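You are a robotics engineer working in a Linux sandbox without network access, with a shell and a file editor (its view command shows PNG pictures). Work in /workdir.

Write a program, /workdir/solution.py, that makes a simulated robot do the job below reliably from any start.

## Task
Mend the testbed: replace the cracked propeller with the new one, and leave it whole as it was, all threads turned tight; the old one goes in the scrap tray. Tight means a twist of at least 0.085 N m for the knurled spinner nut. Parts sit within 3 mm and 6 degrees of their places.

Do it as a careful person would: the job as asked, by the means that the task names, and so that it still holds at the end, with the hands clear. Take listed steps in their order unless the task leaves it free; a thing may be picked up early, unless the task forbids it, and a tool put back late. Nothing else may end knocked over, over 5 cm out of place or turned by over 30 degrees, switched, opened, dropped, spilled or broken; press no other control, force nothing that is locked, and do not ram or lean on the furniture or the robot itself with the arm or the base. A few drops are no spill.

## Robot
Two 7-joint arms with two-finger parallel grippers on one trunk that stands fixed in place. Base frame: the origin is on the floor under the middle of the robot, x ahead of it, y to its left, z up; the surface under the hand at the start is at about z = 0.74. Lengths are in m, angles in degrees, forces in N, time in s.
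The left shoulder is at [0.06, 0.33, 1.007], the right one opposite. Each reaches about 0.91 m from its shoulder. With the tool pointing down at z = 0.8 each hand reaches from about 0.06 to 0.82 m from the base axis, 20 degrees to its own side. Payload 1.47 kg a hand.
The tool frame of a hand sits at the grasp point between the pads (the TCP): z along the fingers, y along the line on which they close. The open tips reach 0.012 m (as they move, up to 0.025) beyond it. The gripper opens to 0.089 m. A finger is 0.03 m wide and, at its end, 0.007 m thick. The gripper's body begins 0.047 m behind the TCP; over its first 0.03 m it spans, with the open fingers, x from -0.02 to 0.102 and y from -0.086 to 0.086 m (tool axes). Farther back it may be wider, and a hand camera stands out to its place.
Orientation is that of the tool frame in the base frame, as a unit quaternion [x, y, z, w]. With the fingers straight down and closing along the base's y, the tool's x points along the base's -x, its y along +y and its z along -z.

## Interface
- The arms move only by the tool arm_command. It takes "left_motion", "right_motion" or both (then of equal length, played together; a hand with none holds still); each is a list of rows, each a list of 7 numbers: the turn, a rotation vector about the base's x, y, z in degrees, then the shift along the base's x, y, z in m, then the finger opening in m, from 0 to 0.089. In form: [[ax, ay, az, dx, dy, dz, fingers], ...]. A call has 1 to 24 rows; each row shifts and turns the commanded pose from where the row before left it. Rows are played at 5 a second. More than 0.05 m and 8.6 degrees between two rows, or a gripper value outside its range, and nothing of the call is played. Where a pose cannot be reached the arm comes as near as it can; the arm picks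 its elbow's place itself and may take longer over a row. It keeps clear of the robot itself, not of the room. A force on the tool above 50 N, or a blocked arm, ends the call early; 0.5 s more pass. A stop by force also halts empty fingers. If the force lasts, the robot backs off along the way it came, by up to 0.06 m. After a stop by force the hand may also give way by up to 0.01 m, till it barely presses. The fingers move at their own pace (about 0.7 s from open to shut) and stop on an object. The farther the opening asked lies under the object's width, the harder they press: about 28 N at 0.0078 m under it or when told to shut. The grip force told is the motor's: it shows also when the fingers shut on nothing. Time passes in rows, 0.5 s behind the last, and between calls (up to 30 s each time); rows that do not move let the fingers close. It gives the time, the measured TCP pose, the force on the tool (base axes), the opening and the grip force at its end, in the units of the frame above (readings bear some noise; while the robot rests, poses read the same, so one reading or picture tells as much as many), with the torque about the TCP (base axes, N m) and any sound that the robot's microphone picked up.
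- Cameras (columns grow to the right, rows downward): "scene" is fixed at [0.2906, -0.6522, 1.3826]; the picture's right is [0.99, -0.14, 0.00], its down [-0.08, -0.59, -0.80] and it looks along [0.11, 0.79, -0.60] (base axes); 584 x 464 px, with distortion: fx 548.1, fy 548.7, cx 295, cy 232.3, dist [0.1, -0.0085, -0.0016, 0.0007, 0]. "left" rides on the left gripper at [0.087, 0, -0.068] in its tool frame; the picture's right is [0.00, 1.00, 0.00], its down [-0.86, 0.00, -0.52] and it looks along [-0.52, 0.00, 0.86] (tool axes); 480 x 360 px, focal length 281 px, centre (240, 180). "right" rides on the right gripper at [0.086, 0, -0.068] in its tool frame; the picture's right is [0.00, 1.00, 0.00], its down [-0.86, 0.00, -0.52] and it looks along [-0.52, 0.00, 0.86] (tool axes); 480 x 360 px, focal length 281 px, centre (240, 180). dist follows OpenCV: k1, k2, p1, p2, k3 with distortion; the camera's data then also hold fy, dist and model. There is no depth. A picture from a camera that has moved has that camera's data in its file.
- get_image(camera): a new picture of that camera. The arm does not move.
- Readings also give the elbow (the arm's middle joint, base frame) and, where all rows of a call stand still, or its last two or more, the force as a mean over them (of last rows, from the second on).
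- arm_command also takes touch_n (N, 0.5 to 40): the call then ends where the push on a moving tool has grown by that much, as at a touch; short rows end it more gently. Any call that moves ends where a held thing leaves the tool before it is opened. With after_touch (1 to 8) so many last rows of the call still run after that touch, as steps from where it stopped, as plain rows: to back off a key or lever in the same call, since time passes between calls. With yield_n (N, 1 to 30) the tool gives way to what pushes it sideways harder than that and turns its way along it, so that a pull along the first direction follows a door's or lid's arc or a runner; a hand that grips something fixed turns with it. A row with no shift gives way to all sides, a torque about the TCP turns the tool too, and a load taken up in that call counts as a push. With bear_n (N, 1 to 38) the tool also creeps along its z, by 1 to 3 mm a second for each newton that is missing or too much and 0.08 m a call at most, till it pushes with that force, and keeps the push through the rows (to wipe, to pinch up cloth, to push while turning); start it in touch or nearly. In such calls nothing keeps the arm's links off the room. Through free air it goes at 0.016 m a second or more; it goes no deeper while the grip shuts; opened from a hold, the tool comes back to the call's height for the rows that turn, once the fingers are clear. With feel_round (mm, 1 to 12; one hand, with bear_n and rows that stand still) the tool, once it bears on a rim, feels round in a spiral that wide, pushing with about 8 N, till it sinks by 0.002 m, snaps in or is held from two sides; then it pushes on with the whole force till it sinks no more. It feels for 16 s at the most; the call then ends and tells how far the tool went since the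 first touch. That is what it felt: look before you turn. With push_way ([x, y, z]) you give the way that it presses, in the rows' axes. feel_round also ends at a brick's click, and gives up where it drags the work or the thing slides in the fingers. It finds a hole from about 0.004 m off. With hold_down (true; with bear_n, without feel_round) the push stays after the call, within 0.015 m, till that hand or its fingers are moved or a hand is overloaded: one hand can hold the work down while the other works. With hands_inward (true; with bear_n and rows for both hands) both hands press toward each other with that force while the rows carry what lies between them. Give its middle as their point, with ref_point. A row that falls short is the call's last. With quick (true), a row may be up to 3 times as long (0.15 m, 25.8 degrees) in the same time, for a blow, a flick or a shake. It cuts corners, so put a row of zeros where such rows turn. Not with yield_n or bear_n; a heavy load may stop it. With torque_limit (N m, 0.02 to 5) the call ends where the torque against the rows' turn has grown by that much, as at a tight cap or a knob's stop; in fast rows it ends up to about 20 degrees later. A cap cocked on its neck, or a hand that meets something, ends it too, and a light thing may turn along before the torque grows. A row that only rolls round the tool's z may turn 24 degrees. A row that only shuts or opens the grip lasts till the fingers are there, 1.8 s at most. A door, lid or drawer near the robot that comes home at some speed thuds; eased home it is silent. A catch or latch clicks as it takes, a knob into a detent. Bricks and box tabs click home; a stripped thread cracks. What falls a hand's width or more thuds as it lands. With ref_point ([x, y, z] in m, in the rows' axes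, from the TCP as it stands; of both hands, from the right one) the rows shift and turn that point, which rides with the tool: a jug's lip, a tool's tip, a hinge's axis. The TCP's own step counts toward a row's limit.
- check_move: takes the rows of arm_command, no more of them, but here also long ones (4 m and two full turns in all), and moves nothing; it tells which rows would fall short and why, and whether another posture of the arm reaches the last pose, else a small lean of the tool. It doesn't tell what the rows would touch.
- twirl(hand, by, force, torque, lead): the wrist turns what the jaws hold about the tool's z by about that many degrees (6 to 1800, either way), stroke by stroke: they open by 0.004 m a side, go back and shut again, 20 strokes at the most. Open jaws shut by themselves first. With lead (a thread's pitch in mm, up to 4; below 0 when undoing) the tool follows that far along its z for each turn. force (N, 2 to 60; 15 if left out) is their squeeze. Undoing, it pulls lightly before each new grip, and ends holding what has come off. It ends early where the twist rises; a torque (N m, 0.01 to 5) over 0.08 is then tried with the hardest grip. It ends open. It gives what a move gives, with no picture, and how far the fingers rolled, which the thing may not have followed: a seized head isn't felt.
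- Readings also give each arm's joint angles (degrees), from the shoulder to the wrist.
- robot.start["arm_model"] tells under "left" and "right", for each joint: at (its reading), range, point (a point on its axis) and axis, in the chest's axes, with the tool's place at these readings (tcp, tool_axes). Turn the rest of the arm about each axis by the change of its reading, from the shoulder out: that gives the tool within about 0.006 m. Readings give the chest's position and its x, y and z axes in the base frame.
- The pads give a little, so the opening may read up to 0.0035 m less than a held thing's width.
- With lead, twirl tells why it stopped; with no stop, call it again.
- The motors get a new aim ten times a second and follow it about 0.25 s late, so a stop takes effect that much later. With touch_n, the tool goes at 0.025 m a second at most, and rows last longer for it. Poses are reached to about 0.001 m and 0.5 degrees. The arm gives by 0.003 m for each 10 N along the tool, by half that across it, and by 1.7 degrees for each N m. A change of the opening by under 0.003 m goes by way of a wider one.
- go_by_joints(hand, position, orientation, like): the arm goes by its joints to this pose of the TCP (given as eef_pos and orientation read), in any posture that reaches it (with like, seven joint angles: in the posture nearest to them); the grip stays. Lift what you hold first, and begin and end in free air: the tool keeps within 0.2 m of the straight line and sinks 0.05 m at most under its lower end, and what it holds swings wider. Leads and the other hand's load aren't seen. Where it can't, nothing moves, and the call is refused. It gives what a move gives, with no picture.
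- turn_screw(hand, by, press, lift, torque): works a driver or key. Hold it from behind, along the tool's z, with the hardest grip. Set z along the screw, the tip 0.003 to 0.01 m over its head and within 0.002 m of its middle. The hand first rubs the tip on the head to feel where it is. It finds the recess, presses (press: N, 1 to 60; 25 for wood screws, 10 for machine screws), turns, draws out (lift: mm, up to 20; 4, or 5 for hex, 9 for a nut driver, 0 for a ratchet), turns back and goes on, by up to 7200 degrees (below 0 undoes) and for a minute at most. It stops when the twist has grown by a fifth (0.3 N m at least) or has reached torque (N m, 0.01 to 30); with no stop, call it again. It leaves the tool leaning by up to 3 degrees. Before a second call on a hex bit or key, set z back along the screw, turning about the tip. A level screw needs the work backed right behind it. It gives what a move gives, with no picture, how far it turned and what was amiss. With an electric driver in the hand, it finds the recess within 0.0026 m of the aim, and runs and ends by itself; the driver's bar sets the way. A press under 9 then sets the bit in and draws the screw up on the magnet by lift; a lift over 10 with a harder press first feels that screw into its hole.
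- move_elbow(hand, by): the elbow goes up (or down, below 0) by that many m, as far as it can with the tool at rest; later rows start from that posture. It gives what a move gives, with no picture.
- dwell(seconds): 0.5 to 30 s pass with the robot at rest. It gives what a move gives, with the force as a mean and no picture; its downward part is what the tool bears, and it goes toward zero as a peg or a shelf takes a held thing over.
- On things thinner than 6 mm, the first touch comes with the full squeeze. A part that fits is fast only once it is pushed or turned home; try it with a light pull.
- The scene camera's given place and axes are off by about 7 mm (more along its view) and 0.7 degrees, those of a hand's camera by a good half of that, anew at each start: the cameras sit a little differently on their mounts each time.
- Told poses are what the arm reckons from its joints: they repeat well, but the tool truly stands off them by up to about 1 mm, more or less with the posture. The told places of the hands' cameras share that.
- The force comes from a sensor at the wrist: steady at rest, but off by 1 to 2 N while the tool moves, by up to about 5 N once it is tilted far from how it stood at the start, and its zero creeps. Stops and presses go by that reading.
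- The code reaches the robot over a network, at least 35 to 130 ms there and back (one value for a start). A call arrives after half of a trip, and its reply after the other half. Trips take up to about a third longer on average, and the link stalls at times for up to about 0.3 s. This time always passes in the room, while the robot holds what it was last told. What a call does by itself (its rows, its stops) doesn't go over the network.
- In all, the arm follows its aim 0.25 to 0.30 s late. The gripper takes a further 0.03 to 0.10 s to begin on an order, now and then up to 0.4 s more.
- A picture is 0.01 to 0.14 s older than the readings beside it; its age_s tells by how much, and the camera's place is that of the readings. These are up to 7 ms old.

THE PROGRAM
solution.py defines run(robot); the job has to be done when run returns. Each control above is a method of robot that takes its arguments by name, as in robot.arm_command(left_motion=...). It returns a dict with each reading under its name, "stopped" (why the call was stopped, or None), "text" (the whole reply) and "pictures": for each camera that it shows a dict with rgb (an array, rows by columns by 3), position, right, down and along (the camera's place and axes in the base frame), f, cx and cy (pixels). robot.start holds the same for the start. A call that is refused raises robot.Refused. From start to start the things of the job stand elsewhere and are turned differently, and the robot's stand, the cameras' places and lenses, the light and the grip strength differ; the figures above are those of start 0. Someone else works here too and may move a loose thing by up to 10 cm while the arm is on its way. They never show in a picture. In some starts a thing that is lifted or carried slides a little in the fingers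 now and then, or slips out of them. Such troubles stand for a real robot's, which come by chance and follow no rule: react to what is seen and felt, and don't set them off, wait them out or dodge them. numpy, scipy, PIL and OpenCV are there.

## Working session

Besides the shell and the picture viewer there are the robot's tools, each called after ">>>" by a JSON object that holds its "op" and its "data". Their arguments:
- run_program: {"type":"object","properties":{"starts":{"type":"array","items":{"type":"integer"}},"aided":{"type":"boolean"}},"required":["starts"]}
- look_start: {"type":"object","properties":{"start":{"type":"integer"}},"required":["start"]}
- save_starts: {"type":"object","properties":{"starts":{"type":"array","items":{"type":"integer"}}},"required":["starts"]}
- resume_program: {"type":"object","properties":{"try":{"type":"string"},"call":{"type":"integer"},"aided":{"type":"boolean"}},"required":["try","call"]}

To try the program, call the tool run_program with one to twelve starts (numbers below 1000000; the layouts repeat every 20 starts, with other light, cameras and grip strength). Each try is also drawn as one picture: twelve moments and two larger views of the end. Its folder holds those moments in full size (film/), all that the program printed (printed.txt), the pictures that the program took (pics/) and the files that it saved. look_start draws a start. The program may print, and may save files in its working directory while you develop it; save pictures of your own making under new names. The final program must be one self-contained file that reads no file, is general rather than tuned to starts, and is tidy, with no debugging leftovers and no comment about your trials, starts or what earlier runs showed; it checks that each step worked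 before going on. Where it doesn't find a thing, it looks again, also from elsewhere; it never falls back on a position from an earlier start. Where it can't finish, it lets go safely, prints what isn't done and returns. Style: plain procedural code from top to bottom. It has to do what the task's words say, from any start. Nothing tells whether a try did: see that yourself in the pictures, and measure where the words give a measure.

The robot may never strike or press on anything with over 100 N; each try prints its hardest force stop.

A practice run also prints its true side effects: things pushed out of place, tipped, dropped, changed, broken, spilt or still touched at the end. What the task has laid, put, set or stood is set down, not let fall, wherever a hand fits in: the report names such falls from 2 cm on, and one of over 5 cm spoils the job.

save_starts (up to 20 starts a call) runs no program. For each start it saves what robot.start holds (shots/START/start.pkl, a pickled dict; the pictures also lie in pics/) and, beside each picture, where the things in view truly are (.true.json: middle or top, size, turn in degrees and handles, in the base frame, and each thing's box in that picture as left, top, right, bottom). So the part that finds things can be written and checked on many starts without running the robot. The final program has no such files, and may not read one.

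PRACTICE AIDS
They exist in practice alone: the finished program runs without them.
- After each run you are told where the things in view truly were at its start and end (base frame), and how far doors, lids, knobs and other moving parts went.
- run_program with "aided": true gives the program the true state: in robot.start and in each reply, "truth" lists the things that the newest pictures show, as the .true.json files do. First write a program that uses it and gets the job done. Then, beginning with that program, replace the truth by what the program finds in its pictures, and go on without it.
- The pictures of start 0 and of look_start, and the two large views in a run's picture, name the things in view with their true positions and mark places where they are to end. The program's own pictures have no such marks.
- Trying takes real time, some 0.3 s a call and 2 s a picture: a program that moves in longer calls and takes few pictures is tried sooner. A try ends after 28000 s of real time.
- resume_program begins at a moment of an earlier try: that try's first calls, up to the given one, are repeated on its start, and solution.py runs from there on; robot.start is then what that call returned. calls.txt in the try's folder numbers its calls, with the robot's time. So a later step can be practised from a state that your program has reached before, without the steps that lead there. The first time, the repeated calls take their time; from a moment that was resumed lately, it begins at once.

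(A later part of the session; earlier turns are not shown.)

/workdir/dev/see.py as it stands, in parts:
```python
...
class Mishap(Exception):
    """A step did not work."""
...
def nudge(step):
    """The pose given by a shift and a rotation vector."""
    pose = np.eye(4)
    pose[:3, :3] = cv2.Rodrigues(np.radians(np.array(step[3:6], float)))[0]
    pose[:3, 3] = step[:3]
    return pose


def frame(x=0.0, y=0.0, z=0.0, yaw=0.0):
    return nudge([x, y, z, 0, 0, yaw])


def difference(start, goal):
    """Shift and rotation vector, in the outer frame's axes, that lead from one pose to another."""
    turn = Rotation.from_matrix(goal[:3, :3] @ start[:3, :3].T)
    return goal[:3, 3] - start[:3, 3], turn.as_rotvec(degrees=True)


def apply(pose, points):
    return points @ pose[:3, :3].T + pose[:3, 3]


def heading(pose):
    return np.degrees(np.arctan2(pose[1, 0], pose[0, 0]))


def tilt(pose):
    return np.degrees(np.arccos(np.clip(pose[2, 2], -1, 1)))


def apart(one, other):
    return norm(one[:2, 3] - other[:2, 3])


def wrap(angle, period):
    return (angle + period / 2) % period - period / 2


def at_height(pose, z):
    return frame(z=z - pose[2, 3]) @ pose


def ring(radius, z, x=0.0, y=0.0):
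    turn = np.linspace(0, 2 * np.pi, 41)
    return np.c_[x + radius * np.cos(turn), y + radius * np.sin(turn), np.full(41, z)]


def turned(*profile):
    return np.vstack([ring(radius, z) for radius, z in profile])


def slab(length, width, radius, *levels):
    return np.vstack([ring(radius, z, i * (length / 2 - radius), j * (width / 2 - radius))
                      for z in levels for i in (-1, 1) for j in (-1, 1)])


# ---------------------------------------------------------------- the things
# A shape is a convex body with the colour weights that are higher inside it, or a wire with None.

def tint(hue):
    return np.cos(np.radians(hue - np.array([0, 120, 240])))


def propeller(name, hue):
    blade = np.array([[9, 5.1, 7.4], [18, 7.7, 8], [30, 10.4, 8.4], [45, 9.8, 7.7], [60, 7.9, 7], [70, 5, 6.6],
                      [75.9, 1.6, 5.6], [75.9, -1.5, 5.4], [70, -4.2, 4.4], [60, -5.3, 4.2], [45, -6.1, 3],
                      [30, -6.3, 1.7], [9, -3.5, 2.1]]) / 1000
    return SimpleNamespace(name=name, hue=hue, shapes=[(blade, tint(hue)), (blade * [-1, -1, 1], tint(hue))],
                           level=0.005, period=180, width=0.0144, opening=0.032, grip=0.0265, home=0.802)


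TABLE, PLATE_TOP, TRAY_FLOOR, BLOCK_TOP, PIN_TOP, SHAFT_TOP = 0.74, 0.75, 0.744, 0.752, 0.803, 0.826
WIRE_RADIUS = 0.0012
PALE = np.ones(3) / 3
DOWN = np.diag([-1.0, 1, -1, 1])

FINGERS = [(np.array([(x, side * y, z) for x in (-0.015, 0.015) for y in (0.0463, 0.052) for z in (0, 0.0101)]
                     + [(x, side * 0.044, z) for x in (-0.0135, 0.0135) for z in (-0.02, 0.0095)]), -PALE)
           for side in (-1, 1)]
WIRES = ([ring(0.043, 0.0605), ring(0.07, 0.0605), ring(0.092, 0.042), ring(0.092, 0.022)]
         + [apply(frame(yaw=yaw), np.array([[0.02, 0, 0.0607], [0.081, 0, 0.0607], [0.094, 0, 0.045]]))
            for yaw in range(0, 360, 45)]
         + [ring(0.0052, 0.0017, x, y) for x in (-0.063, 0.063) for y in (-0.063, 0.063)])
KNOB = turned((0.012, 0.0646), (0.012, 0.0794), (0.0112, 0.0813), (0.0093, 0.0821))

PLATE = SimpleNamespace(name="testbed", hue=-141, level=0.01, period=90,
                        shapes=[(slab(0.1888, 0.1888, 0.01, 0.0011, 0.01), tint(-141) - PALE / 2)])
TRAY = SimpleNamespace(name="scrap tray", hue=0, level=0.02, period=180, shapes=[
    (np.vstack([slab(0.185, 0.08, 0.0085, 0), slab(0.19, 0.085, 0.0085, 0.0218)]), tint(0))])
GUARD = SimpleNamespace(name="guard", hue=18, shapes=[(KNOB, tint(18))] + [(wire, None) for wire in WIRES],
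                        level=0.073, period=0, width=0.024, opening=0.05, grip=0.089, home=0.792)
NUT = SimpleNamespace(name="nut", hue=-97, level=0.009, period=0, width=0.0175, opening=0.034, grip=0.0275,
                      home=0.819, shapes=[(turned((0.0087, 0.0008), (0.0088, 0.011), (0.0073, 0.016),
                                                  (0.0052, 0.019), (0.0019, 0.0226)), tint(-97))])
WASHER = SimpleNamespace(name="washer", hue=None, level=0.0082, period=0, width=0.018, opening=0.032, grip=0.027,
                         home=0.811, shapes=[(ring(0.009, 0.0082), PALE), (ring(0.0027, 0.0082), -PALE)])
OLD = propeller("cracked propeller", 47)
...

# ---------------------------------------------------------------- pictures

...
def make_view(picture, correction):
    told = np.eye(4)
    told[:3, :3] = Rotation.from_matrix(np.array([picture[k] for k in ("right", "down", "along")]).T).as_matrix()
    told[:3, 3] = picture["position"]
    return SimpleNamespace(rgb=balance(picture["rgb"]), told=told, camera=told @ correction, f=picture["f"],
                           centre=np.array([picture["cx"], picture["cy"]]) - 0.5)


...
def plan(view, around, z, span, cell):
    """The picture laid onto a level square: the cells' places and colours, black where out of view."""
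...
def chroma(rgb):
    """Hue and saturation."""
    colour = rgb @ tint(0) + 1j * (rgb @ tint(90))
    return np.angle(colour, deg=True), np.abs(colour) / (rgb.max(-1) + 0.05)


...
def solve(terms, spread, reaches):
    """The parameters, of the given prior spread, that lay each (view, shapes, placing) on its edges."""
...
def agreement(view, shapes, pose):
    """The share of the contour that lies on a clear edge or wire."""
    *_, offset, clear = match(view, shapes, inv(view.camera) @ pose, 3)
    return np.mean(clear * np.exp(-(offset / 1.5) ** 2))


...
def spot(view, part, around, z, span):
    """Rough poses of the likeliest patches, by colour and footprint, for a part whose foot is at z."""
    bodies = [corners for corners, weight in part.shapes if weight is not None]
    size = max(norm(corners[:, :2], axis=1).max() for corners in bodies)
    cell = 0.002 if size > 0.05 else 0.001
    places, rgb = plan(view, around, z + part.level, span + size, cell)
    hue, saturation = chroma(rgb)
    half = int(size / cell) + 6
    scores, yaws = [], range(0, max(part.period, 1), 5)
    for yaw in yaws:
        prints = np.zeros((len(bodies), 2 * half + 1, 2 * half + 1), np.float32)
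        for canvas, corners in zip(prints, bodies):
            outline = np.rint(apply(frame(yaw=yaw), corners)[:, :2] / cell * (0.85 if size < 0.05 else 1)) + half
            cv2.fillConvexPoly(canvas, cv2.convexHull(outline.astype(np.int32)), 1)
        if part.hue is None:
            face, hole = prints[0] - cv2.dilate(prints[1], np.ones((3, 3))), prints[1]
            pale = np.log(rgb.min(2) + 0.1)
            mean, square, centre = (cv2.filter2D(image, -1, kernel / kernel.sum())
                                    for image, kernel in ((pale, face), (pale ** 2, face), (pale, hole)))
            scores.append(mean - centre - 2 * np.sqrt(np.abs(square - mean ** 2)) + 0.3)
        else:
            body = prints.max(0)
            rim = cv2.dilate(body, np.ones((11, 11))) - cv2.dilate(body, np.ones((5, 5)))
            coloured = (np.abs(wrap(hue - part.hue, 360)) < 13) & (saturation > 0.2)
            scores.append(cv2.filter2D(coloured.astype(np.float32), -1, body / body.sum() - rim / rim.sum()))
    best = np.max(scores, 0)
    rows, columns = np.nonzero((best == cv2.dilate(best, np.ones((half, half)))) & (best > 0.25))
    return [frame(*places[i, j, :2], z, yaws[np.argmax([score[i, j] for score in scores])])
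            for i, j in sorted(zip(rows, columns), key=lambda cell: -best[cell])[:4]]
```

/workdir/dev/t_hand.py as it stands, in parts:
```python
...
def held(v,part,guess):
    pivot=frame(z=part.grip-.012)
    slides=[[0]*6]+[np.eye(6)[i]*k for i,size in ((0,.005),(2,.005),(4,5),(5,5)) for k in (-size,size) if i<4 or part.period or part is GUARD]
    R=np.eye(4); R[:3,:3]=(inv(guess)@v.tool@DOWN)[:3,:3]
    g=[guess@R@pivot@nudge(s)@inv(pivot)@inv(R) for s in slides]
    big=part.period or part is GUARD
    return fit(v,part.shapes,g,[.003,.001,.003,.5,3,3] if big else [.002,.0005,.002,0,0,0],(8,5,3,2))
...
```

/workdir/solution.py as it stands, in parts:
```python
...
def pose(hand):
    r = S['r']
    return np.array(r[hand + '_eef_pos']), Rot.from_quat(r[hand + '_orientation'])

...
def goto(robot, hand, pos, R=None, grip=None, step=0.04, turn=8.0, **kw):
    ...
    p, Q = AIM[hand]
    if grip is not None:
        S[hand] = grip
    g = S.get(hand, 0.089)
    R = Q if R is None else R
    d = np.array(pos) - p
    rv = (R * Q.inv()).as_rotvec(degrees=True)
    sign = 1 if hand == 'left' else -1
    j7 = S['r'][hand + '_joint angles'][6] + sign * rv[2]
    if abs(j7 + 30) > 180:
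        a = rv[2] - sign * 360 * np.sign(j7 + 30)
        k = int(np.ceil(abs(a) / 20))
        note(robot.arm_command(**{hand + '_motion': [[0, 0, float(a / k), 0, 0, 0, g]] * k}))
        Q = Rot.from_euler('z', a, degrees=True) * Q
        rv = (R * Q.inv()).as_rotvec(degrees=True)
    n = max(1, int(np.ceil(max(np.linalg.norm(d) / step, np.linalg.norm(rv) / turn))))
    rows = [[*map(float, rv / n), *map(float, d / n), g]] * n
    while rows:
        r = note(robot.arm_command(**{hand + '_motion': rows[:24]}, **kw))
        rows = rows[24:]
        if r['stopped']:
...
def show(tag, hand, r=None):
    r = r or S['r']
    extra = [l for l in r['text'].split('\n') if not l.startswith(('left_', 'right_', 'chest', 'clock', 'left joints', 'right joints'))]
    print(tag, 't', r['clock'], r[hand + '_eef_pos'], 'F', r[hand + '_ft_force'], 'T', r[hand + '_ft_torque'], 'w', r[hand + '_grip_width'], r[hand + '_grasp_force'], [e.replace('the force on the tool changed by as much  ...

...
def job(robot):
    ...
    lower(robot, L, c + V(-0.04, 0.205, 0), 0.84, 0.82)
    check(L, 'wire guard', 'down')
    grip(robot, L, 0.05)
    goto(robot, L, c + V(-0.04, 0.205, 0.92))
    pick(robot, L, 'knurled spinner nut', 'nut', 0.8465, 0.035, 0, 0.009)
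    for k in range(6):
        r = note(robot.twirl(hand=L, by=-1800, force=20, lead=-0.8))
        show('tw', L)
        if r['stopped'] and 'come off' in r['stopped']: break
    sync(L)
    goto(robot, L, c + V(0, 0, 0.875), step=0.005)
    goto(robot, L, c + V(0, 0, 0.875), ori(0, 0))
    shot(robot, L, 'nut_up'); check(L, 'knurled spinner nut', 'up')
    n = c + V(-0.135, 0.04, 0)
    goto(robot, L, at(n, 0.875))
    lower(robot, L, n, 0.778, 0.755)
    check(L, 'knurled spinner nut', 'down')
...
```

```bash
cd /workdir/dev; cp see.py see_v0.py; python3 - <<'E'
s=open('see.py').read()
a=s.index('# ---------------------------------------------------------------- the things')
b=s.index('# ---------------------------------------------------------------- pictures')
new='''# ---------------------------------------------------------------- the things
# A shape is a convex body with the colour weights that are higher inside it, or a wire with None.
# level: height of the coloured body; period: the turn that leaves a thing alike; proof: the least
# agreement with a picture that counts as seen; floors: what it may stand on; grip: TCP over the
# foot; width, opening: its own and the fingers' there; home: height of its foot on the testbed.

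TABLE, PLATE_TOP, TRAY_FLOOR, BLOCK_TOP, PIN_TOP, SHAFT_TOP = 0.74, 0.75, 0.744, 0.752, 0.803, 0.826
PLATE_WIDTH, WIRE_RADIUS, WIDEST = 0.1888, 0.0012, 0.089
ROUND = 1
PALE = np.ones(3) / 3
DOWN = np.diag([-1.0, 1, -1, 1])


def tint(hue):
    return np.cos(np.radians(hue - np.array([0, 120, 240])))


def propeller(name, hue, floor):
    blade = np.array([[9, 5.1, 7.4], [18, 7.7, 8], [30, 10.4, 8.4], [45, 9.8, 7.7], [60, 7.9, 7], [70, 5, 6.6],
                      [75.9, 1.6, 5.6], [75.9, -1.5, 5.4], [70, -4.2, 4.4], [60, -5.3, 4.2], [45, -6.1, 3],
                      [30, -6.3, 1.7], [9, -3.5, 2.1]]) / 1000
    return SimpleNamespace(name=name, hue=hue, level=0.005, period=180, proof=0.45, floors=(TABLE, floor),
                           grip=0.0265, width=0.0144, opening=0.032, home=0.802,
                           shapes=[(blade, tint(hue)), (blade * [-1, -1, 1], tint(hue))])


FINGERS = [(np.array([(x, side * y, z) for x in (-0.015, 0.015) for y in (0.0463, 0.052) for z in (0, 0.0101)]
                     + [(x, side * 0.044, z) for x in (-0.0135, 0.0135) for z in (-0.02, 0.0095)]), -PALE)
           for side in (-1, 1)]
WIRES = ([ring(0.043, 0.0605), ring(0.07, 0.0605), ring(0.092, 0.042), ring(0.092, 0.022)]
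         + [apply(frame(yaw=yaw), np.array([[0.02, 0, 0.0607], [0.081, 0, 0.0607], [0.094, 0, 0.045]]))
            for yaw in range(0, 360, 45)]
         + [ring(0.0052, 0.0017, x, y) for x in (-0.063, 0.063) for y in (-0.063, 0.063)])
KNOB = turned((0.012, 0.0646), (0.012, 0.0794), (0.0112, 0.0813), (0.0093, 0.0821))
SPINNER = turned((0.0087, 0.0008), (0.0088, 0.011), (0.0073, 0.016), (0.0052, 0.019), (0.0019, 0.0226))
TROUGH = np.vstack([slab(0.185, 0.08, 0.0085, 0), slab(0.19, 0.085, 0.0085, 0.0218)])

PLATE = SimpleNamespace(name="testbed", hue=-141, level=0.01, period=90, proof=0.3,
                        shapes=[(slab(PLATE_WIDTH, PLATE_WIDTH, 0.01, 0.0011, 0.01), tint(-141) - PALE / 2)])
TRAY = SimpleNamespace(name="scrap tray", hue=0, level=0.02, period=180, proof=0.4, floors=(TABLE,),
                       shapes=[(TROUGH, tint(0))])
GUARD = SimpleNamespace(name="guard", hue=18, level=0.073, period=90, proof=0.3, floors=(TABLE,),
                        grip=0.089, width=0.024, opening=0.05, home=0.792,
                        shapes=[(KNOB, tint(18))] + [(wire, None) for wire in WIRES])
NUT = SimpleNamespace(name="nut", hue=-97, level=0.009, period=ROUND, proof=0.42, floors=(TABLE,),
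                      grip=0.0275, width=0.0175, opening=0.034, home=0.819, shapes=[(SPINNER, tint(-97))])
WASHER = SimpleNamespace(name="washer", hue=None, level=0.0082, period=ROUND, proof=0.6, floors=(TABLE,),
                         grip=0.027, width=0.018, opening=0.032, home=0.811,
                         shapes=[(ring(0.009, 0.0082), PALE), (ring(0.0027, 0.0082), -PALE)])
OLD = propeller("cracked propeller", 47, TRAY_FLOOR)
NEW = propeller("new propeller", 125, BLOCK_TOP)


'''
s=s[:a]+new+s[b:]
s=s.replace("range(0, max(part.period, 1), 5)","range(0, part.period, 5)")
open('see.py','w').write(s)
E
cat > act.py <<'E'
from see import *
# ---------------------------------------------------------------- moving
# An arm keeps its commanded pose (aim), the part that it holds and that part's pose in the tool's
# frame (hold). Both arms share the scene: the testbed's pose and where each part was last seen.

CRUISE, CARRY = 0.92, 0.843


def make_arm(robot, scene, name, side, yaw):
    arm = SimpleNamespace(robot=robot, scene=scene, name=name, side=side, yaw=yaw, reading=robot.start,
                          opening=WIDEST, held=None, hold=None, mount=None, correction=np.eye(4))
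    arm.aim = measured(arm)
    return arm


def measured(arm):
    pose = frame(*arm.reading[arm.name + "_eef_pos"])
    pose[:3, :3] = Rotation.from_quat(arm.reading[arm.name + "_orientation"]).as_matrix()
    return pose


def call(arm, control, **arguments):
    """Use one of the robot's controls; why it stopped early, if it did."""
    arm.reading = getattr(arm.robot, control)(**arguments)
    return arm.reading["stopped"] or ""


def play(arm, shift, turn, count, **options):
    """Spread a shift and a turn over so many rows."""
    row = [float(value) for value in (*np.divide(turn, count), *np.divide(shift, count), arm.opening)]
    for done in range(0, count, 24):
        stop = call(arm, "arm_command", **{arm.name + "_motion": [row] * min(24, count - done)}, **options)
        if stop:
            return stop
    return ""


def grip(arm, opening):
    arm.opening = opening
    play(arm, np.zeros(3), np.zeros(3), 1)


def gripping(arm, part):
    return abs(arm.reading[arm.name + "_grip_width"] - part.width) < 0.003


def unwind(arm, goal):
    """Roll the long way round where the short way would run the wrist into its stop."""
    roll = difference(arm.aim, goal)[1][2]
    wrist = arm.reading[arm.name + "_joint angles"][6] + arm.side * roll + 30
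    if abs(roll) > 20 and abs(wrist) > 180:
        roll -= arm.side * 360 * np.sign(wrist)
        if play(arm, np.zeros(3), [0, 0, roll], int(abs(roll) / 20) + 1):
            raise Mishap("the wrist was stopped")
        arm.aim = arm.aim @ frame(yaw=-roll)


def move(arm, goal, pace=0.04, touch=None):
    """Go straight to a pose; with touch (N), stop at a contact and tell whether there was one."""
    unwind(arm, goal)
    shift, turn = difference(arm.aim, goal)
    count = int(max(norm(shift) / pace, norm(turn) / 8)) + 1
    stop = play(arm, shift, turn, count, **({"touch_n": touch} if touch else {}))
    left, skew = difference(measured(arm), goal)
    if arm.held and not gripping(arm, arm.held):
        raise Mishap(f"the {arm.held.name} has slipped out")
    if touch and "as much as was asked" in stop:
        arm.aim = frame(*-shift * (left @ shift) / max(shift @ shift, 1e-9)) @ goal
        return True
    if stop or norm(left) > 0.004 or norm(skew) > 2.5:
        raise Mishap(f"the {arm.name} hand did not get there: {stop or 'out of reach'}")
    arm.aim = goal
    return False


def ease(arm, goal, touch=8):
    """Go slowly along a way that ought to be free."""
    if move(arm, goal, pace=0.005, touch=touch):
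        raise Mishap(f"the {arm.name} hand met something on its way")


def rise(arm):
    """Go up till the fingers, or what they hold, are clear of the work."""
    height = CARRY + arm.held.grip if arm.held else CRUISE
    if arm.aim[2, 3] < height - 0.002:
        move(arm, at_height(arm.aim, height), pace=0.015)


def travel(arm, goal):
    """Rise if the way is long, go across, and come down with care."""
    shift, turn = difference(arm.aim, goal)
    if norm(shift[:2]) > 0.01 or norm(turn) > 10:
        rise(arm)
    move(arm, at_height(goal, max(goal[2, 3], min(arm.aim[2, 3], CRUISE + 0.02))))
    if arm.aim[2, 3] > goal[2, 3] + 1e-6:
        ease(arm, goal)


def withdraw(arm):
    travel(arm, frame(0.33, arm.side * 0.37, 1.05) @ DOWN)


# ---------------------------------------------------------------- looking

def look(arm):
    """A picture of the hand's camera at rest."""
    call(arm, "dwell", seconds=0.5)
    view = make_view(arm.robot.get_image(camera=arm.name)["pictures"][arm.name], arm.correction)
    if arm.mount is None:
        view.tool = measured(arm)
    else:
        view.tool = view.told @ inv(arm.mount)
        shift, turn = difference(inv(arm.aim) @ arm.aim, inv(arm.aim) @ view.tool)
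        arm.aim = arm.aim @ nudge(np.r_[shift, turn] / 2)
    return view


def find_testbed(arm):
    """The testbed's rough pose, from where the hand stands or else from along the table."""
    for station in (arm.aim, frame(0.35, 0.2, 1.1) @ DOWN, frame(0.35, 0.0, 1.1) @ DOWN):
        move(arm, station)
        view = look(arm)
        guesses = spot(view, PLATE, station, TABLE, 0.4)
        if guesses:
            pose, share = fit(view, PLATE.shapes, guesses, [0.01, 0.01, 0.01, 0, 0, 5], (12, 8, 4, 2))
            if share > 0.4:
                return frame(*pose[:2, 3], TABLE, wrap(heading(pose), 90))
    raise Mishap("the testbed was not found")


def calibrate(arm):
    """Find how the hand's camera truly sits, from the open fingers and the testbed's plate."""
    arm.opening, bed, views = WIDEST, arm.scene.bed, []
    for back, z in ((0.04, 1.0), (0.03, 0.97), (0.025, 0.94)):
        travel(arm, at_height(bed, z) @ frame(yaw=wrap(arm.yaw, 360)) @ frame(x=-back) @ DOWN)
        views.append(look(arm))
    mount = inv(views[0].tool) @ views[0].told
    offsets = [np.r_[difference(np.eye(4), inv(view.tool @ mount) @ view.told)] for view in views]
    mount = mount @ nudge(np.mean(offsets, axis=0))

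    def fingers(start):
        return [(view, FINGERS, lambda step: inv(mount @ start @ nudge(step))) for view in views]

    rough = nudge(solve(fingers(np.eye(4)), [0.005, 0.005, 0.008, 0, 0, 0], (20, 20, 12, 6, 3)))
    views[0].camera = views[0].told @ rough
    bed, _ = fit(views[0], PLATE.shapes, [bed], [0.01, 0.01, 0, 0, 0, 5], (12, 8, 4))
    plates = [(view, PLATE.shapes, lambda step, told=view.told: inv(told @ rough @ nudge(step)) @ bed @ frame(*step[6:]))
              for view in views]
    step = solve(fingers(rough) + plates, [0.003] * 3 + [0.4] * 3 + [0.005, 0.005, 0.0002, 2], (6, 4, 3, 2, 2))
    correction, bed = rough @ nudge(step), bed @ frame(*step[6:])
    views[0].camera = views[0].told @ correction
    if min(agreement(views[0], PLATE.shapes, bed), agreement(views[0], FINGERS, views[0].told @ inv(mount))) < 0.2:
        raise Mishap(f"the {arm.name} camera could not be calibrated")
    arm.mount, arm.correction, arm.scene.bed = mount, correction, at_height(bed, TABLE)


def find_axis(arm, view):
    """Place the testbed anew, as the arm's error changes with its posture."""
    pose, share = fit(view, PLATE.shapes, [arm.scene.bed], [0.002, 0.002, 0.0002, 0, 0, 0.3], (4, 2, 2))
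    if share > PLATE.proof:
        arm.scene.bed = at_height(pose, TABLE)


def seat(arm, part):
    """Where a part belongs on the testbed."""
    return at_height(arm.scene.bed, part.home) @ frame(yaw=arm.scene.blades if part in (OLD, NEW) else 0)


def floors(arm, part, pose):
    """The heights at which a part may stand in this place."""
    offset = np.abs((inv(arm.scene.bed) @ pose)[:2, 3]).max()
    if offset > PLATE_WIDTH / 2:
        return part.floors
    return () if part is TRAY else (part.home,) if offset < 0.015 else (PLATE_TOP,)


def mounted(arm, pose):
    return apart(pose, arm.scene.bed) < 0.015 and pose[2, 3] > PLATE_TOP + 0.02


def find(arm, view, part, around, span):
    """The pose of a part that lies free near the given one, or None if it is not seen."""
    heights = {*part.floors} | (set() if part is TRAY else {PLATE_TOP, part.home})
    guesses = [guess for z in heights for guess in spot(view, part, around, z, span) if z in floors(arm, part, guess)]
    if part is GUARD:
        knobs = [fit(view, part.shapes[:1], [guess], [0.005, 0.005, 0, 0, 0, 0])[0] for guess in guesses]
        guesses = [max((knob @ frame(yaw=yaw) for yaw in range(0, 90, 2)),
                       key=lambda pose: agreement(view, part.shapes, pose)) for knob in knobs]
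    spread = [0.003, 0.003, 0, 0, 0, 0] if part.period == ROUND else [0.003, 0.003, 0.0005, 0.5, 0.5, 3]
    pose, share = fit(view, part.shapes, guesses + [around], spread, (6, 3, 2))
    if mounted(arm, pose):
        find_axis(arm, view)
        if part.period == ROUND:
            guesses = [frame(z=lift) @ seat(arm, part) for lift in (0, 0.004, 0.008)]
            pose, share = fit(view, part.shapes, guesses, [0.0002, 0.0002, 0.003, 0, 0, 0], (6, 3, 2))
    if share < part.proof:
        return None
    return pose @ frame(yaw=arm.yaw + wrap(heading(pose) - arm.yaw, part.period) - heading(pose))


def upright(pose):
    """The level pose in that place, turned no farther than the wrist allows."""
    return frame(*pose[:3, 3], np.clip(heading(pose), -135, 12))


def search(arm, part):
    """Look over the table from one station after another, the nearest first."""
    x, y = arm.scene.bed[:2, 3]
    last = arm.scene.places.get(part.name, arm.aim)
    stations = [frame(max(x - back, 0.27), y + arm.side * aside, 0.97)
                for back in (0.2, 0.06) for aside in (0.2, 0.05, -0.1)]
    for station in sorted(stations, key=lambda station: apart(station, frame(x=-0.05) @ last)):
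        travel(arm, station @ DOWN)
        pose = find(arm, look(arm), part, frame(*station[:2, 3], TABLE), 0.3)
        if pose is not None:
            return pose
    raise Mishap(f"the {part.name} was not found")


def locate(arm, part):
    """Hover over a part till it is seen where it was seen before; its pose."""
    places = arm.scene.places
    hover = frame(x=-0.03, z=0.16) if part is TRAY else frame(z=part.grip + 0.035)
    if part.name not in places:
        places[part.name] = search(arm, part)
    for _ in range(5):
        last = places[part.name]
        travel(arm, upright(last) @ hover @ DOWN)
        pose = find(arm, look(arm), part, last, 0.12)
        if pose is None:
            places[part.name] = search(arm, part)
            continue
        places[part.name] = pose
        shift, turn = difference(last, pose)
        if norm(shift) < 0.009 and norm(turn) < 9:
            return pose
    raise Mishap(f"the {part.name} could not be made out")


def in_hand(arm, view, part, hold):
    """A part's pose in the tool's frame, allowing for a slide from the given one, and its agreement."""
    if part.period == ROUND:
        slides, spread = [frame(z=z) for z in (0, -0.004, 0.004)], [0, 0, 0.003, 0, 0, 0]
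    else:
        steps = np.diag([0.005, 0, 0.005, 0, 5, 5])[[0, 2, 4, 5]]
        slides = [frame(z=0.012) @ nudge(step) @ frame(z=-0.012) for step in (np.zeros(6), *steps, *-steps)]
        spread = [0.003, 0.001, 0.003, 0.5, 3, 3]
    pose, share = fit(view, part.shapes, [view.tool @ slide @ hold for slide in slides], spread, (8, 5, 3, 2))
    return inv(view.tool) @ pose, share


def check_hold(arm, view):
    """Follow a slide of the held part; a small round one shows only that it slid, not how."""
    hold, share = in_hand(arm, view, arm.held, arm.hold)
    if arm.held.period == ROUND:
        if abs(hold[2, 3] - arm.hold[2, 3]) > 0.002:
            raise Mishap(f"the {arm.held.name} has slid in the fingers")
    elif share < arm.held.proof:
        raise Mishap(f"the {arm.held.name} is not seen in the fingers")
    else:
        arm.hold = hold


def free_spot(arm, wish, radius):
    """The place nearest to the wished one where the table is bare within the radius."""
    for back, z in ((0.03, 1.0), (0.06, 0.96)):
        arm.opening = WIDEST
        travel(arm, frame(max(wish[0, 3] - back, 0.27), wish[1, 3], z) @ DOWN)
        places, rgb = plan(look(arm), wish, TABLE, radius + 0.06, 0.002)
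        shade = np.log(cv2.GaussianBlur(rgb.mean(2), (0, 0), 0.8) + 0.02)
        bare = (chroma(cv2.blur(rgb, (3, 3)))[1] < 0.2) & (shade > -1.2) & (norm(np.gradient(shade), axis=0) < 0.07)
        room = cv2.distanceTransform(np.pad(bare, 1).astype(np.uint8), cv2.DIST_L2, 5)[1:-1, 1:-1] * 0.002
        spots = places[room >= radius]
        if len(spots):
            return frame(*spots[norm(spots - wish[:3, 3], axis=1).argmin()], heading(wish))
    raise Mishap("there is no free room on the table")


# ---------------------------------------------------------------- handling

PITCH, TIGHT = 0.8, 0.15


def twirl(arm, by, **options):
    stop = call(arm, "twirl", hand=arm.name, by=by, force=20, lead=PITCH * float(np.sign(by)), **options)
    arm.aim = measured(arm)
    return stop


def unscrew(arm):
    """Undo the nut between the fingers till it comes off in them."""
    height = arm.aim[2, 3]
    for _ in range(6):
        stop = twirl(arm, -1800)
        if "come off" in stop:
            return
        if stop:
            raise Mishap(f"undoing the nut stopped: {stop}")
        height = min(height + 0.002, SHAFT_TOP - 0.002 + NUT.grip)
        ease(arm, at_height(arm.aim, height))
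    raise Mishap("the nut does not come off")


def pick(arm, part):
    """Take a part from wherever it lies and lift it clear."""
    if arm.held is part:
        return
    arm.opening = part.opening
    pose = locate(arm, part)
    grasp = upright(pose) @ frame(z=part.grip) @ DOWN
    hold = inv(grasp) @ pose
    travel(arm, grasp)
    if part.period != ROUND:
        seen, share = in_hand(arm, look(arm), part, hold)
        if share < part.proof or norm(seen[:3, 3] - hold[:3, 3]) > 0.004:
            raise Mishap(f"the {part.name} is no longer between the fingers")
    grip(arm, part.width - 0.01)
    if not gripping(arm, part):
        grip(arm, part.opening)
        raise Mishap(f"the fingers missed the {part.name}")
    if part is NUT and mounted(arm, pose):
        unscrew(arm)
    arm.held, arm.hold = part, hold
    ease(arm, frame(z=0.026 if mounted(arm, pose) else 0.015) @ arm.aim, touch=15)


def foot(arm):
    return (arm.aim @ arm.hold)[2, 3]


def release(arm):
    part, arm.held = arm.held, None
    arm.scene.places[part.name] = arm.aim @ arm.hold
    grip(arm, part.opening)


def set_down(arm, place):
    """Lower the held part till it stands in that place, and let go."""
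    travel(arm, frame(z=0.03) @ place @ inv(arm.hold))
    if arm.held.period != ROUND:
        check_hold(arm, look(arm))
    travel(arm, frame(z=0.01) @ place @ inv(arm.hold))
    touched = move(arm, frame(z=-0.012) @ place @ inv(arm.hold), pace=0.0015, touch=3)
    if not touched or foot(arm) > place[2, 3] + 0.009:
        raise Mishap(f"the {arm.held.name} did not come to rest")
    arm.hold = inv(arm.aim) @ at_height(arm.aim @ arm.hold, place[2, 3])
    release(arm)


def take_off(arm, part):
    """Take a part off the testbed and park it."""
    pick(arm, part)
    set_down(arm, arm.scene.parking[part.name])
    if mounted(arm, locate(arm, part)):
        raise Mishap(f"the {part.name} is still on the testbed")


def in_tray(arm, part):
    pose = inv(locate(arm, TRAY)) @ locate(arm, part)
    corners = apply(pose, np.vstack([corners for corners, _ in part.shapes]))
    return (np.abs(corners).max(0) < TROUGH.max(0)).all()


def scrap(arm):
    """Lay the cracked propeller in the tray."""
    pick(arm, OLD)
    arm.scene.parking[OLD.name] = upright(at_height(locate(arm, TRAY), TRAY_FLOOR))
    set_down(arm, arm.scene.parking[OLD.name])
    if not in_tray(arm, OLD):
        raise Mishap("the cracked propeller does not lie in the tray")


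def sits(arm, part):
    """Whether a part is seen in its place on the testbed."""
    pose = locate(arm, part)
    error = inv(seat(arm, part)) @ pose
    return norm(error[:3, 3]) < 0.0025 and tilt(error) < 3 and abs(wrap(heading(error), part.period)) < 3.5


def insert(arm, part):
    """Bring a part over the shaft or the pins, line it up by sight and lower it till it bears."""
    pick(arm, part)
    for z in (CARRY, (PIN_TOP if part is GUARD else SHAFT_TOP) + 0.005):
        travel(arm, at_height(seat(arm, part), z) @ inv(arm.hold))
        view = look(arm)
        find_axis(arm, view)
        check_hold(arm, view)
    travel(arm, at_height(seat(arm, part), z) @ inv(arm.hold))
    move(arm, frame(z=-0.008) @ seat(arm, part) @ inv(arm.hold), pace=0.0015, touch=3)
    if foot(arm) > part.home + 0.002:
        stop = play(arm, np.zeros(3), np.zeros(3), 2, bear_n=5, feel_round=4)
        arm.aim = measured(arm)
        if not gripping(arm, part) or foot(arm) > part.home + (0.008 if "it sank" in stop else 0.003):
            raise Mishap(f"the {part.name} does not go on")


def put_on(arm, part):
    insert(arm, part)
    release(arm)
    if not sits(arm, part):
        raise Mishap(f"the {part.name} does not sit right")


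def screw_on(arm):
    """Start the nut on its thread, take it anew and turn it tight, with the fingertips over the washer."""
    insert(arm, NUT)
    arm.held, arm.opening, arm.scene.places[NUT.name] = None, NUT.opening, arm.aim @ arm.hold
    twirl(arm, 360)
    move(arm, frame(z=0.035) @ arm.aim, pace=0.01)
    pose = locate(arm, NUT)
    if not mounted(arm, pose):
        raise Mishap("the nut did not stay on the shaft")
    travel(arm, upright(pose) @ frame(z=NUT.grip) @ DOWN)
    for _ in range(5):
        ease(arm, at_height(arm.aim, NUT.home + NUT.grip + 0.002))
        stop = twirl(arm, 1800, torque=TIGHT)
        if stop:
            break
    move(arm, frame(z=0.035) @ arm.aim, pace=0.01)
    if "rose to the torque" not in stop or not sits(arm, NUT):
        raise Mishap("the nut is not down and tight")


# ---------------------------------------------------------------- the job

def recover(arm):
    """After a mishap get clear of the work, and park a small part so as to grip it anew."""
    call(arm, "dwell", seconds=1)
    arm.aim, part = measured(arm), arm.held
    if part and not gripping(arm, part):
        arm.scene.places[part.name] = at_height(upright(arm.aim @ arm.hold), TABLE)
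        arm.held = None
    if not arm.held:
        grip(arm, max(arm.opening, part.opening if part else NUT.opening))
    move(arm, frame(z=0.02) @ arm.aim, pace=0.005, touch=15)
    if arm.held and part.period == ROUND:
        set_down(arm, arm.scene.parking[part.name])


def attempt(step, arm, *arguments):
    """Do a step, and do it again after a mishap."""
    for tries in range(5):
        try:
            if tries:
                recover(arm)
            return step(arm, *arguments)
        except (Mishap, arm.robot.Refused) as mishap:
            print(f"Mishap: {mishap}")
    raise Mishap("the step failed again and again")


def let_go(arm):
    """Put down what the hand still holds, and take the hand away."""
    recover(arm)
    if arm.held:
        place = arm.scene.parking[arm.held.name]
        travel(arm, frame(z=0.04) @ place @ inv(arm.hold))
        move(arm, frame(z=-0.03) @ place @ inv(arm.hold), pace=0.0015, touch=3)
        release(arm)
    withdraw(arm)


def strip(left, right):
    scene = left.scene
    attempt(withdraw, right)
    scene.bed = attempt(find_testbed, left)
    attempt(calibrate, left)
    scene.places = {part.name: seat(left, part) for part in (GUARD, NUT, WASHER, OLD)}
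    scene.parking[GUARD.name] = attempt(free_spot, left, scene.bed @ frame(-0.04, 0.205), 0.098)
    attempt(take_off, left, GUARD)
    scene.parking[NUT.name] = attempt(free_spot, left, scene.bed @ frame(-0.14, 0.04), 0.035)
    scene.parking[WASHER.name] = at_height(scene.bed, PLATE_TOP) @ frame(x=-0.052)
    attempt(take_off, left, NUT)
    attempt(take_off, left, WASHER)


def run(robot):
    scene = SimpleNamespace(bed=None, blades=-90, places={}, parking={})
    left, right = make_arm(robot, scene, "left", 1, 0), make_arm(robot, scene, "right", -1, -60)
    to_do = ["take off guard, nut and washer", "lay the cracked propeller in the tray",
             "fit the new propeller, the washer and the nut", "fit the guard"]
    try:
        strip(left, right)
        attempt(withdraw, left)
        to_do.pop(0)

        attempt(calibrate, right)
        scene.parking[NEW.name] = attempt(locate, right, NEW)
        scene.parking[OLD.name] = upright(attempt(locate, right, TRAY))
        scene.blades = heading(inv(scene.bed) @ attempt(locate, right, OLD))
        attempt(scrap, right)
        to_do.pop(0)

        attempt(put_on, right, NEW)
        attempt(withdraw, right)
        attempt(put_on, left, WASHER)
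        attempt(screw_on, left)
        to_do.pop(0)

        attempt(put_on, left, GUARD)
        attempt(withdraw, left)
        print("The testbed is mended.")
    except Mishap as mishap:
        print(f"Stopped: {mishap}. Not done: {'; '.join(to_do)}.")
        for arm in (left, right):
            try:
                let_go(arm)
            except (Mishap, robot.Refused) as trouble:
                print(f"The {arm.name} hand is not clear: {trouble}")
E
cat > debug.py <<'E'


# ================================================================ DEBUG TAIL
import pickle as _pickle, builtins as _b, time as _time, traceback as _tb
np.set_printoptions(suppress=True, precision=1, linewidth=200)
_S = {'n': 0, 'truth': {}, 'clock': 0}
_NAME = {'guard': 'wire guard', 'nut': 'knurled spinner nut', 'washer': 'thick washer'}
def _log(*a):
    with open('out.txt', 'a') as f: _b.print('%6.1f' % _S['clock'], *a, file=f)
def print(*a):
    _log('PRINT', *a); _b.print(*a)
class _Rec:
    def __init__(self, robot): self.robot = robot; self.start = robot.start; self.Refused = robot.Refused
    def __getattr__(self, name):
        def call(**kw):
            r = getattr(self.robot, name)(**kw); _S['n'] += 1
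            _S['clock'] = r.get('clock', _S['clock'])
            _S['truth'] = {**_S['truth'], **{t['name']: t for t in r.get('truth', [])}}
            h = kw.get('hand') or ('left' if 'left_motion' in kw else 'right')
            if r.get('stopped') or name == 'twirl' or 'feel_round' in kw or 'sound' in r.get('text', ''):
                extra = [l for l in r['text'].split('\n') if not l.startswith(('left_', 'right_', 'chest', 'clock'))]
                _log('   #%d' % _S['n'], name, r[h + '_eef_pos'], 'w', r[h + '_grip_width'], 'F', r[h + '_ft_force'], [e[:150] for e in extra])
            if name == 'get_image': _S['pic'] = r['pictures'][kw['camera']]
            return r
        return call
def _true(part):
    t = _S['truth'].get(_NAME.get(part.name, part.name))
    return t and frame(*t['centre'][:2], t['foot_top_z'][0], t['yaw'])
def _p(pose, part=None):
    if pose is None: return 'None'
    s = '(%.4f %.4f %.4f y%.1f t%.1f)' % (*pose[:3, 3], heading(pose), tilt(pose))
    T = part and _true(part)
    if T is not None: s += ' err %s y%.1f' % ((pose[:3, 3] - T[:3, 3]) * 1000, wrap(heading(pose) - heading(T), part.period))
    return s
_fit = fit
def fit(*a, **k):
    r = _fit(*a, **k); _S['share'] = r[1]; return r
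_look = look
def look(arm):
    v = _look(arm); n = 'v%03d' % _S['n']; _S['view'] = n
    _pickle.dump(dict(pic=_S['pic'], correction=arm.correction, tool=v.tool, bed=arm.scene.bed, hold=arm.hold, held=arm.held and arm.held.name, hand=arm.name, truth=_S['truth']), open(n + '.pkl', 'wb'))
    cv2.imwrite(n + '.png', _S['pic']['rgb'][..., ::-1])
    return v
_find = find
def find(arm, view, part, *a):
    t = _time.process_time(); r = _find(arm, view, part, *a)
    _log('   find', _S['view'], part.name, _p(r, part), 'q %.2f' % _S['share'], '%.1fs' % (_time.process_time() - t)); return r
_find_axis = find_axis
def find_axis(arm, view):
    _find_axis(arm, view); _log('   axis', _S['view'], _p(arm.scene.bed), 'q %.2f' % _S['share'])
_in_hand = in_hand
def in_hand(arm, view, part, hold):
    r = _in_hand(arm, view, part, hold); d, a = difference(hold, r[0])
    _log('   hand', _S['view'], part.name, 'd', d * 1000, a, 'q %.2f' % r[1], _p(view.tool @ r[0], part)); return r
def _trace(name):
    f = globals()[name]
    def g(arm, *a):
        _log('#%d' % _S['n'], name, arm.name, *[getattr(x, 'name', '') for x in a])
        r = f(arm, *a)
        if name in ('free_spot', 'find_testbed'): _log('   ->', _p(r))
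        if name in ('sits', 'in_tray'): _log('   ->', r)
        if name == 'calibrate': _log('   ->', _p(arm.scene.bed), np.r_[difference(np.eye(4), arm.correction)] * [1000, 1000, 1000, 1, 1, 1])
        return r
    globals()[name] = g
for _n in 'find_testbed calibrate free_spot search pick set_down insert sits in_tray screw_on recover let_go withdraw'.split(): _trace(_n)
_run = run
def run(robot):
    try: _run(_Rec(robot))
    except Exception:
        _log(_tb.format_exc()); raise
E
cat > build.py <<'E'
import sys
D='/workdir/dev/'
s=open(D+'see.py').read().rstrip('\n')+'\n\n\n'+open(D+'act.py').read().split('\n',1)[1]
if len(sys.argv)>1:
    s+=open(D+'debug.py').read()
    for f in sys.argv[2:]: s+=open(D+f).read()
open('/workdir/solution.py','w').write(s)
print(len(s.split('\n')),'lines; longest',max(map(len,s.split('\n'))))
E
python3 build.py debug; cd ..; python3 -c "import solution"; python3 -m pyflakes solution.py 2>&1 | head
```

```text
856 lines; longest 202
python3.13: No module named pyflakes
```

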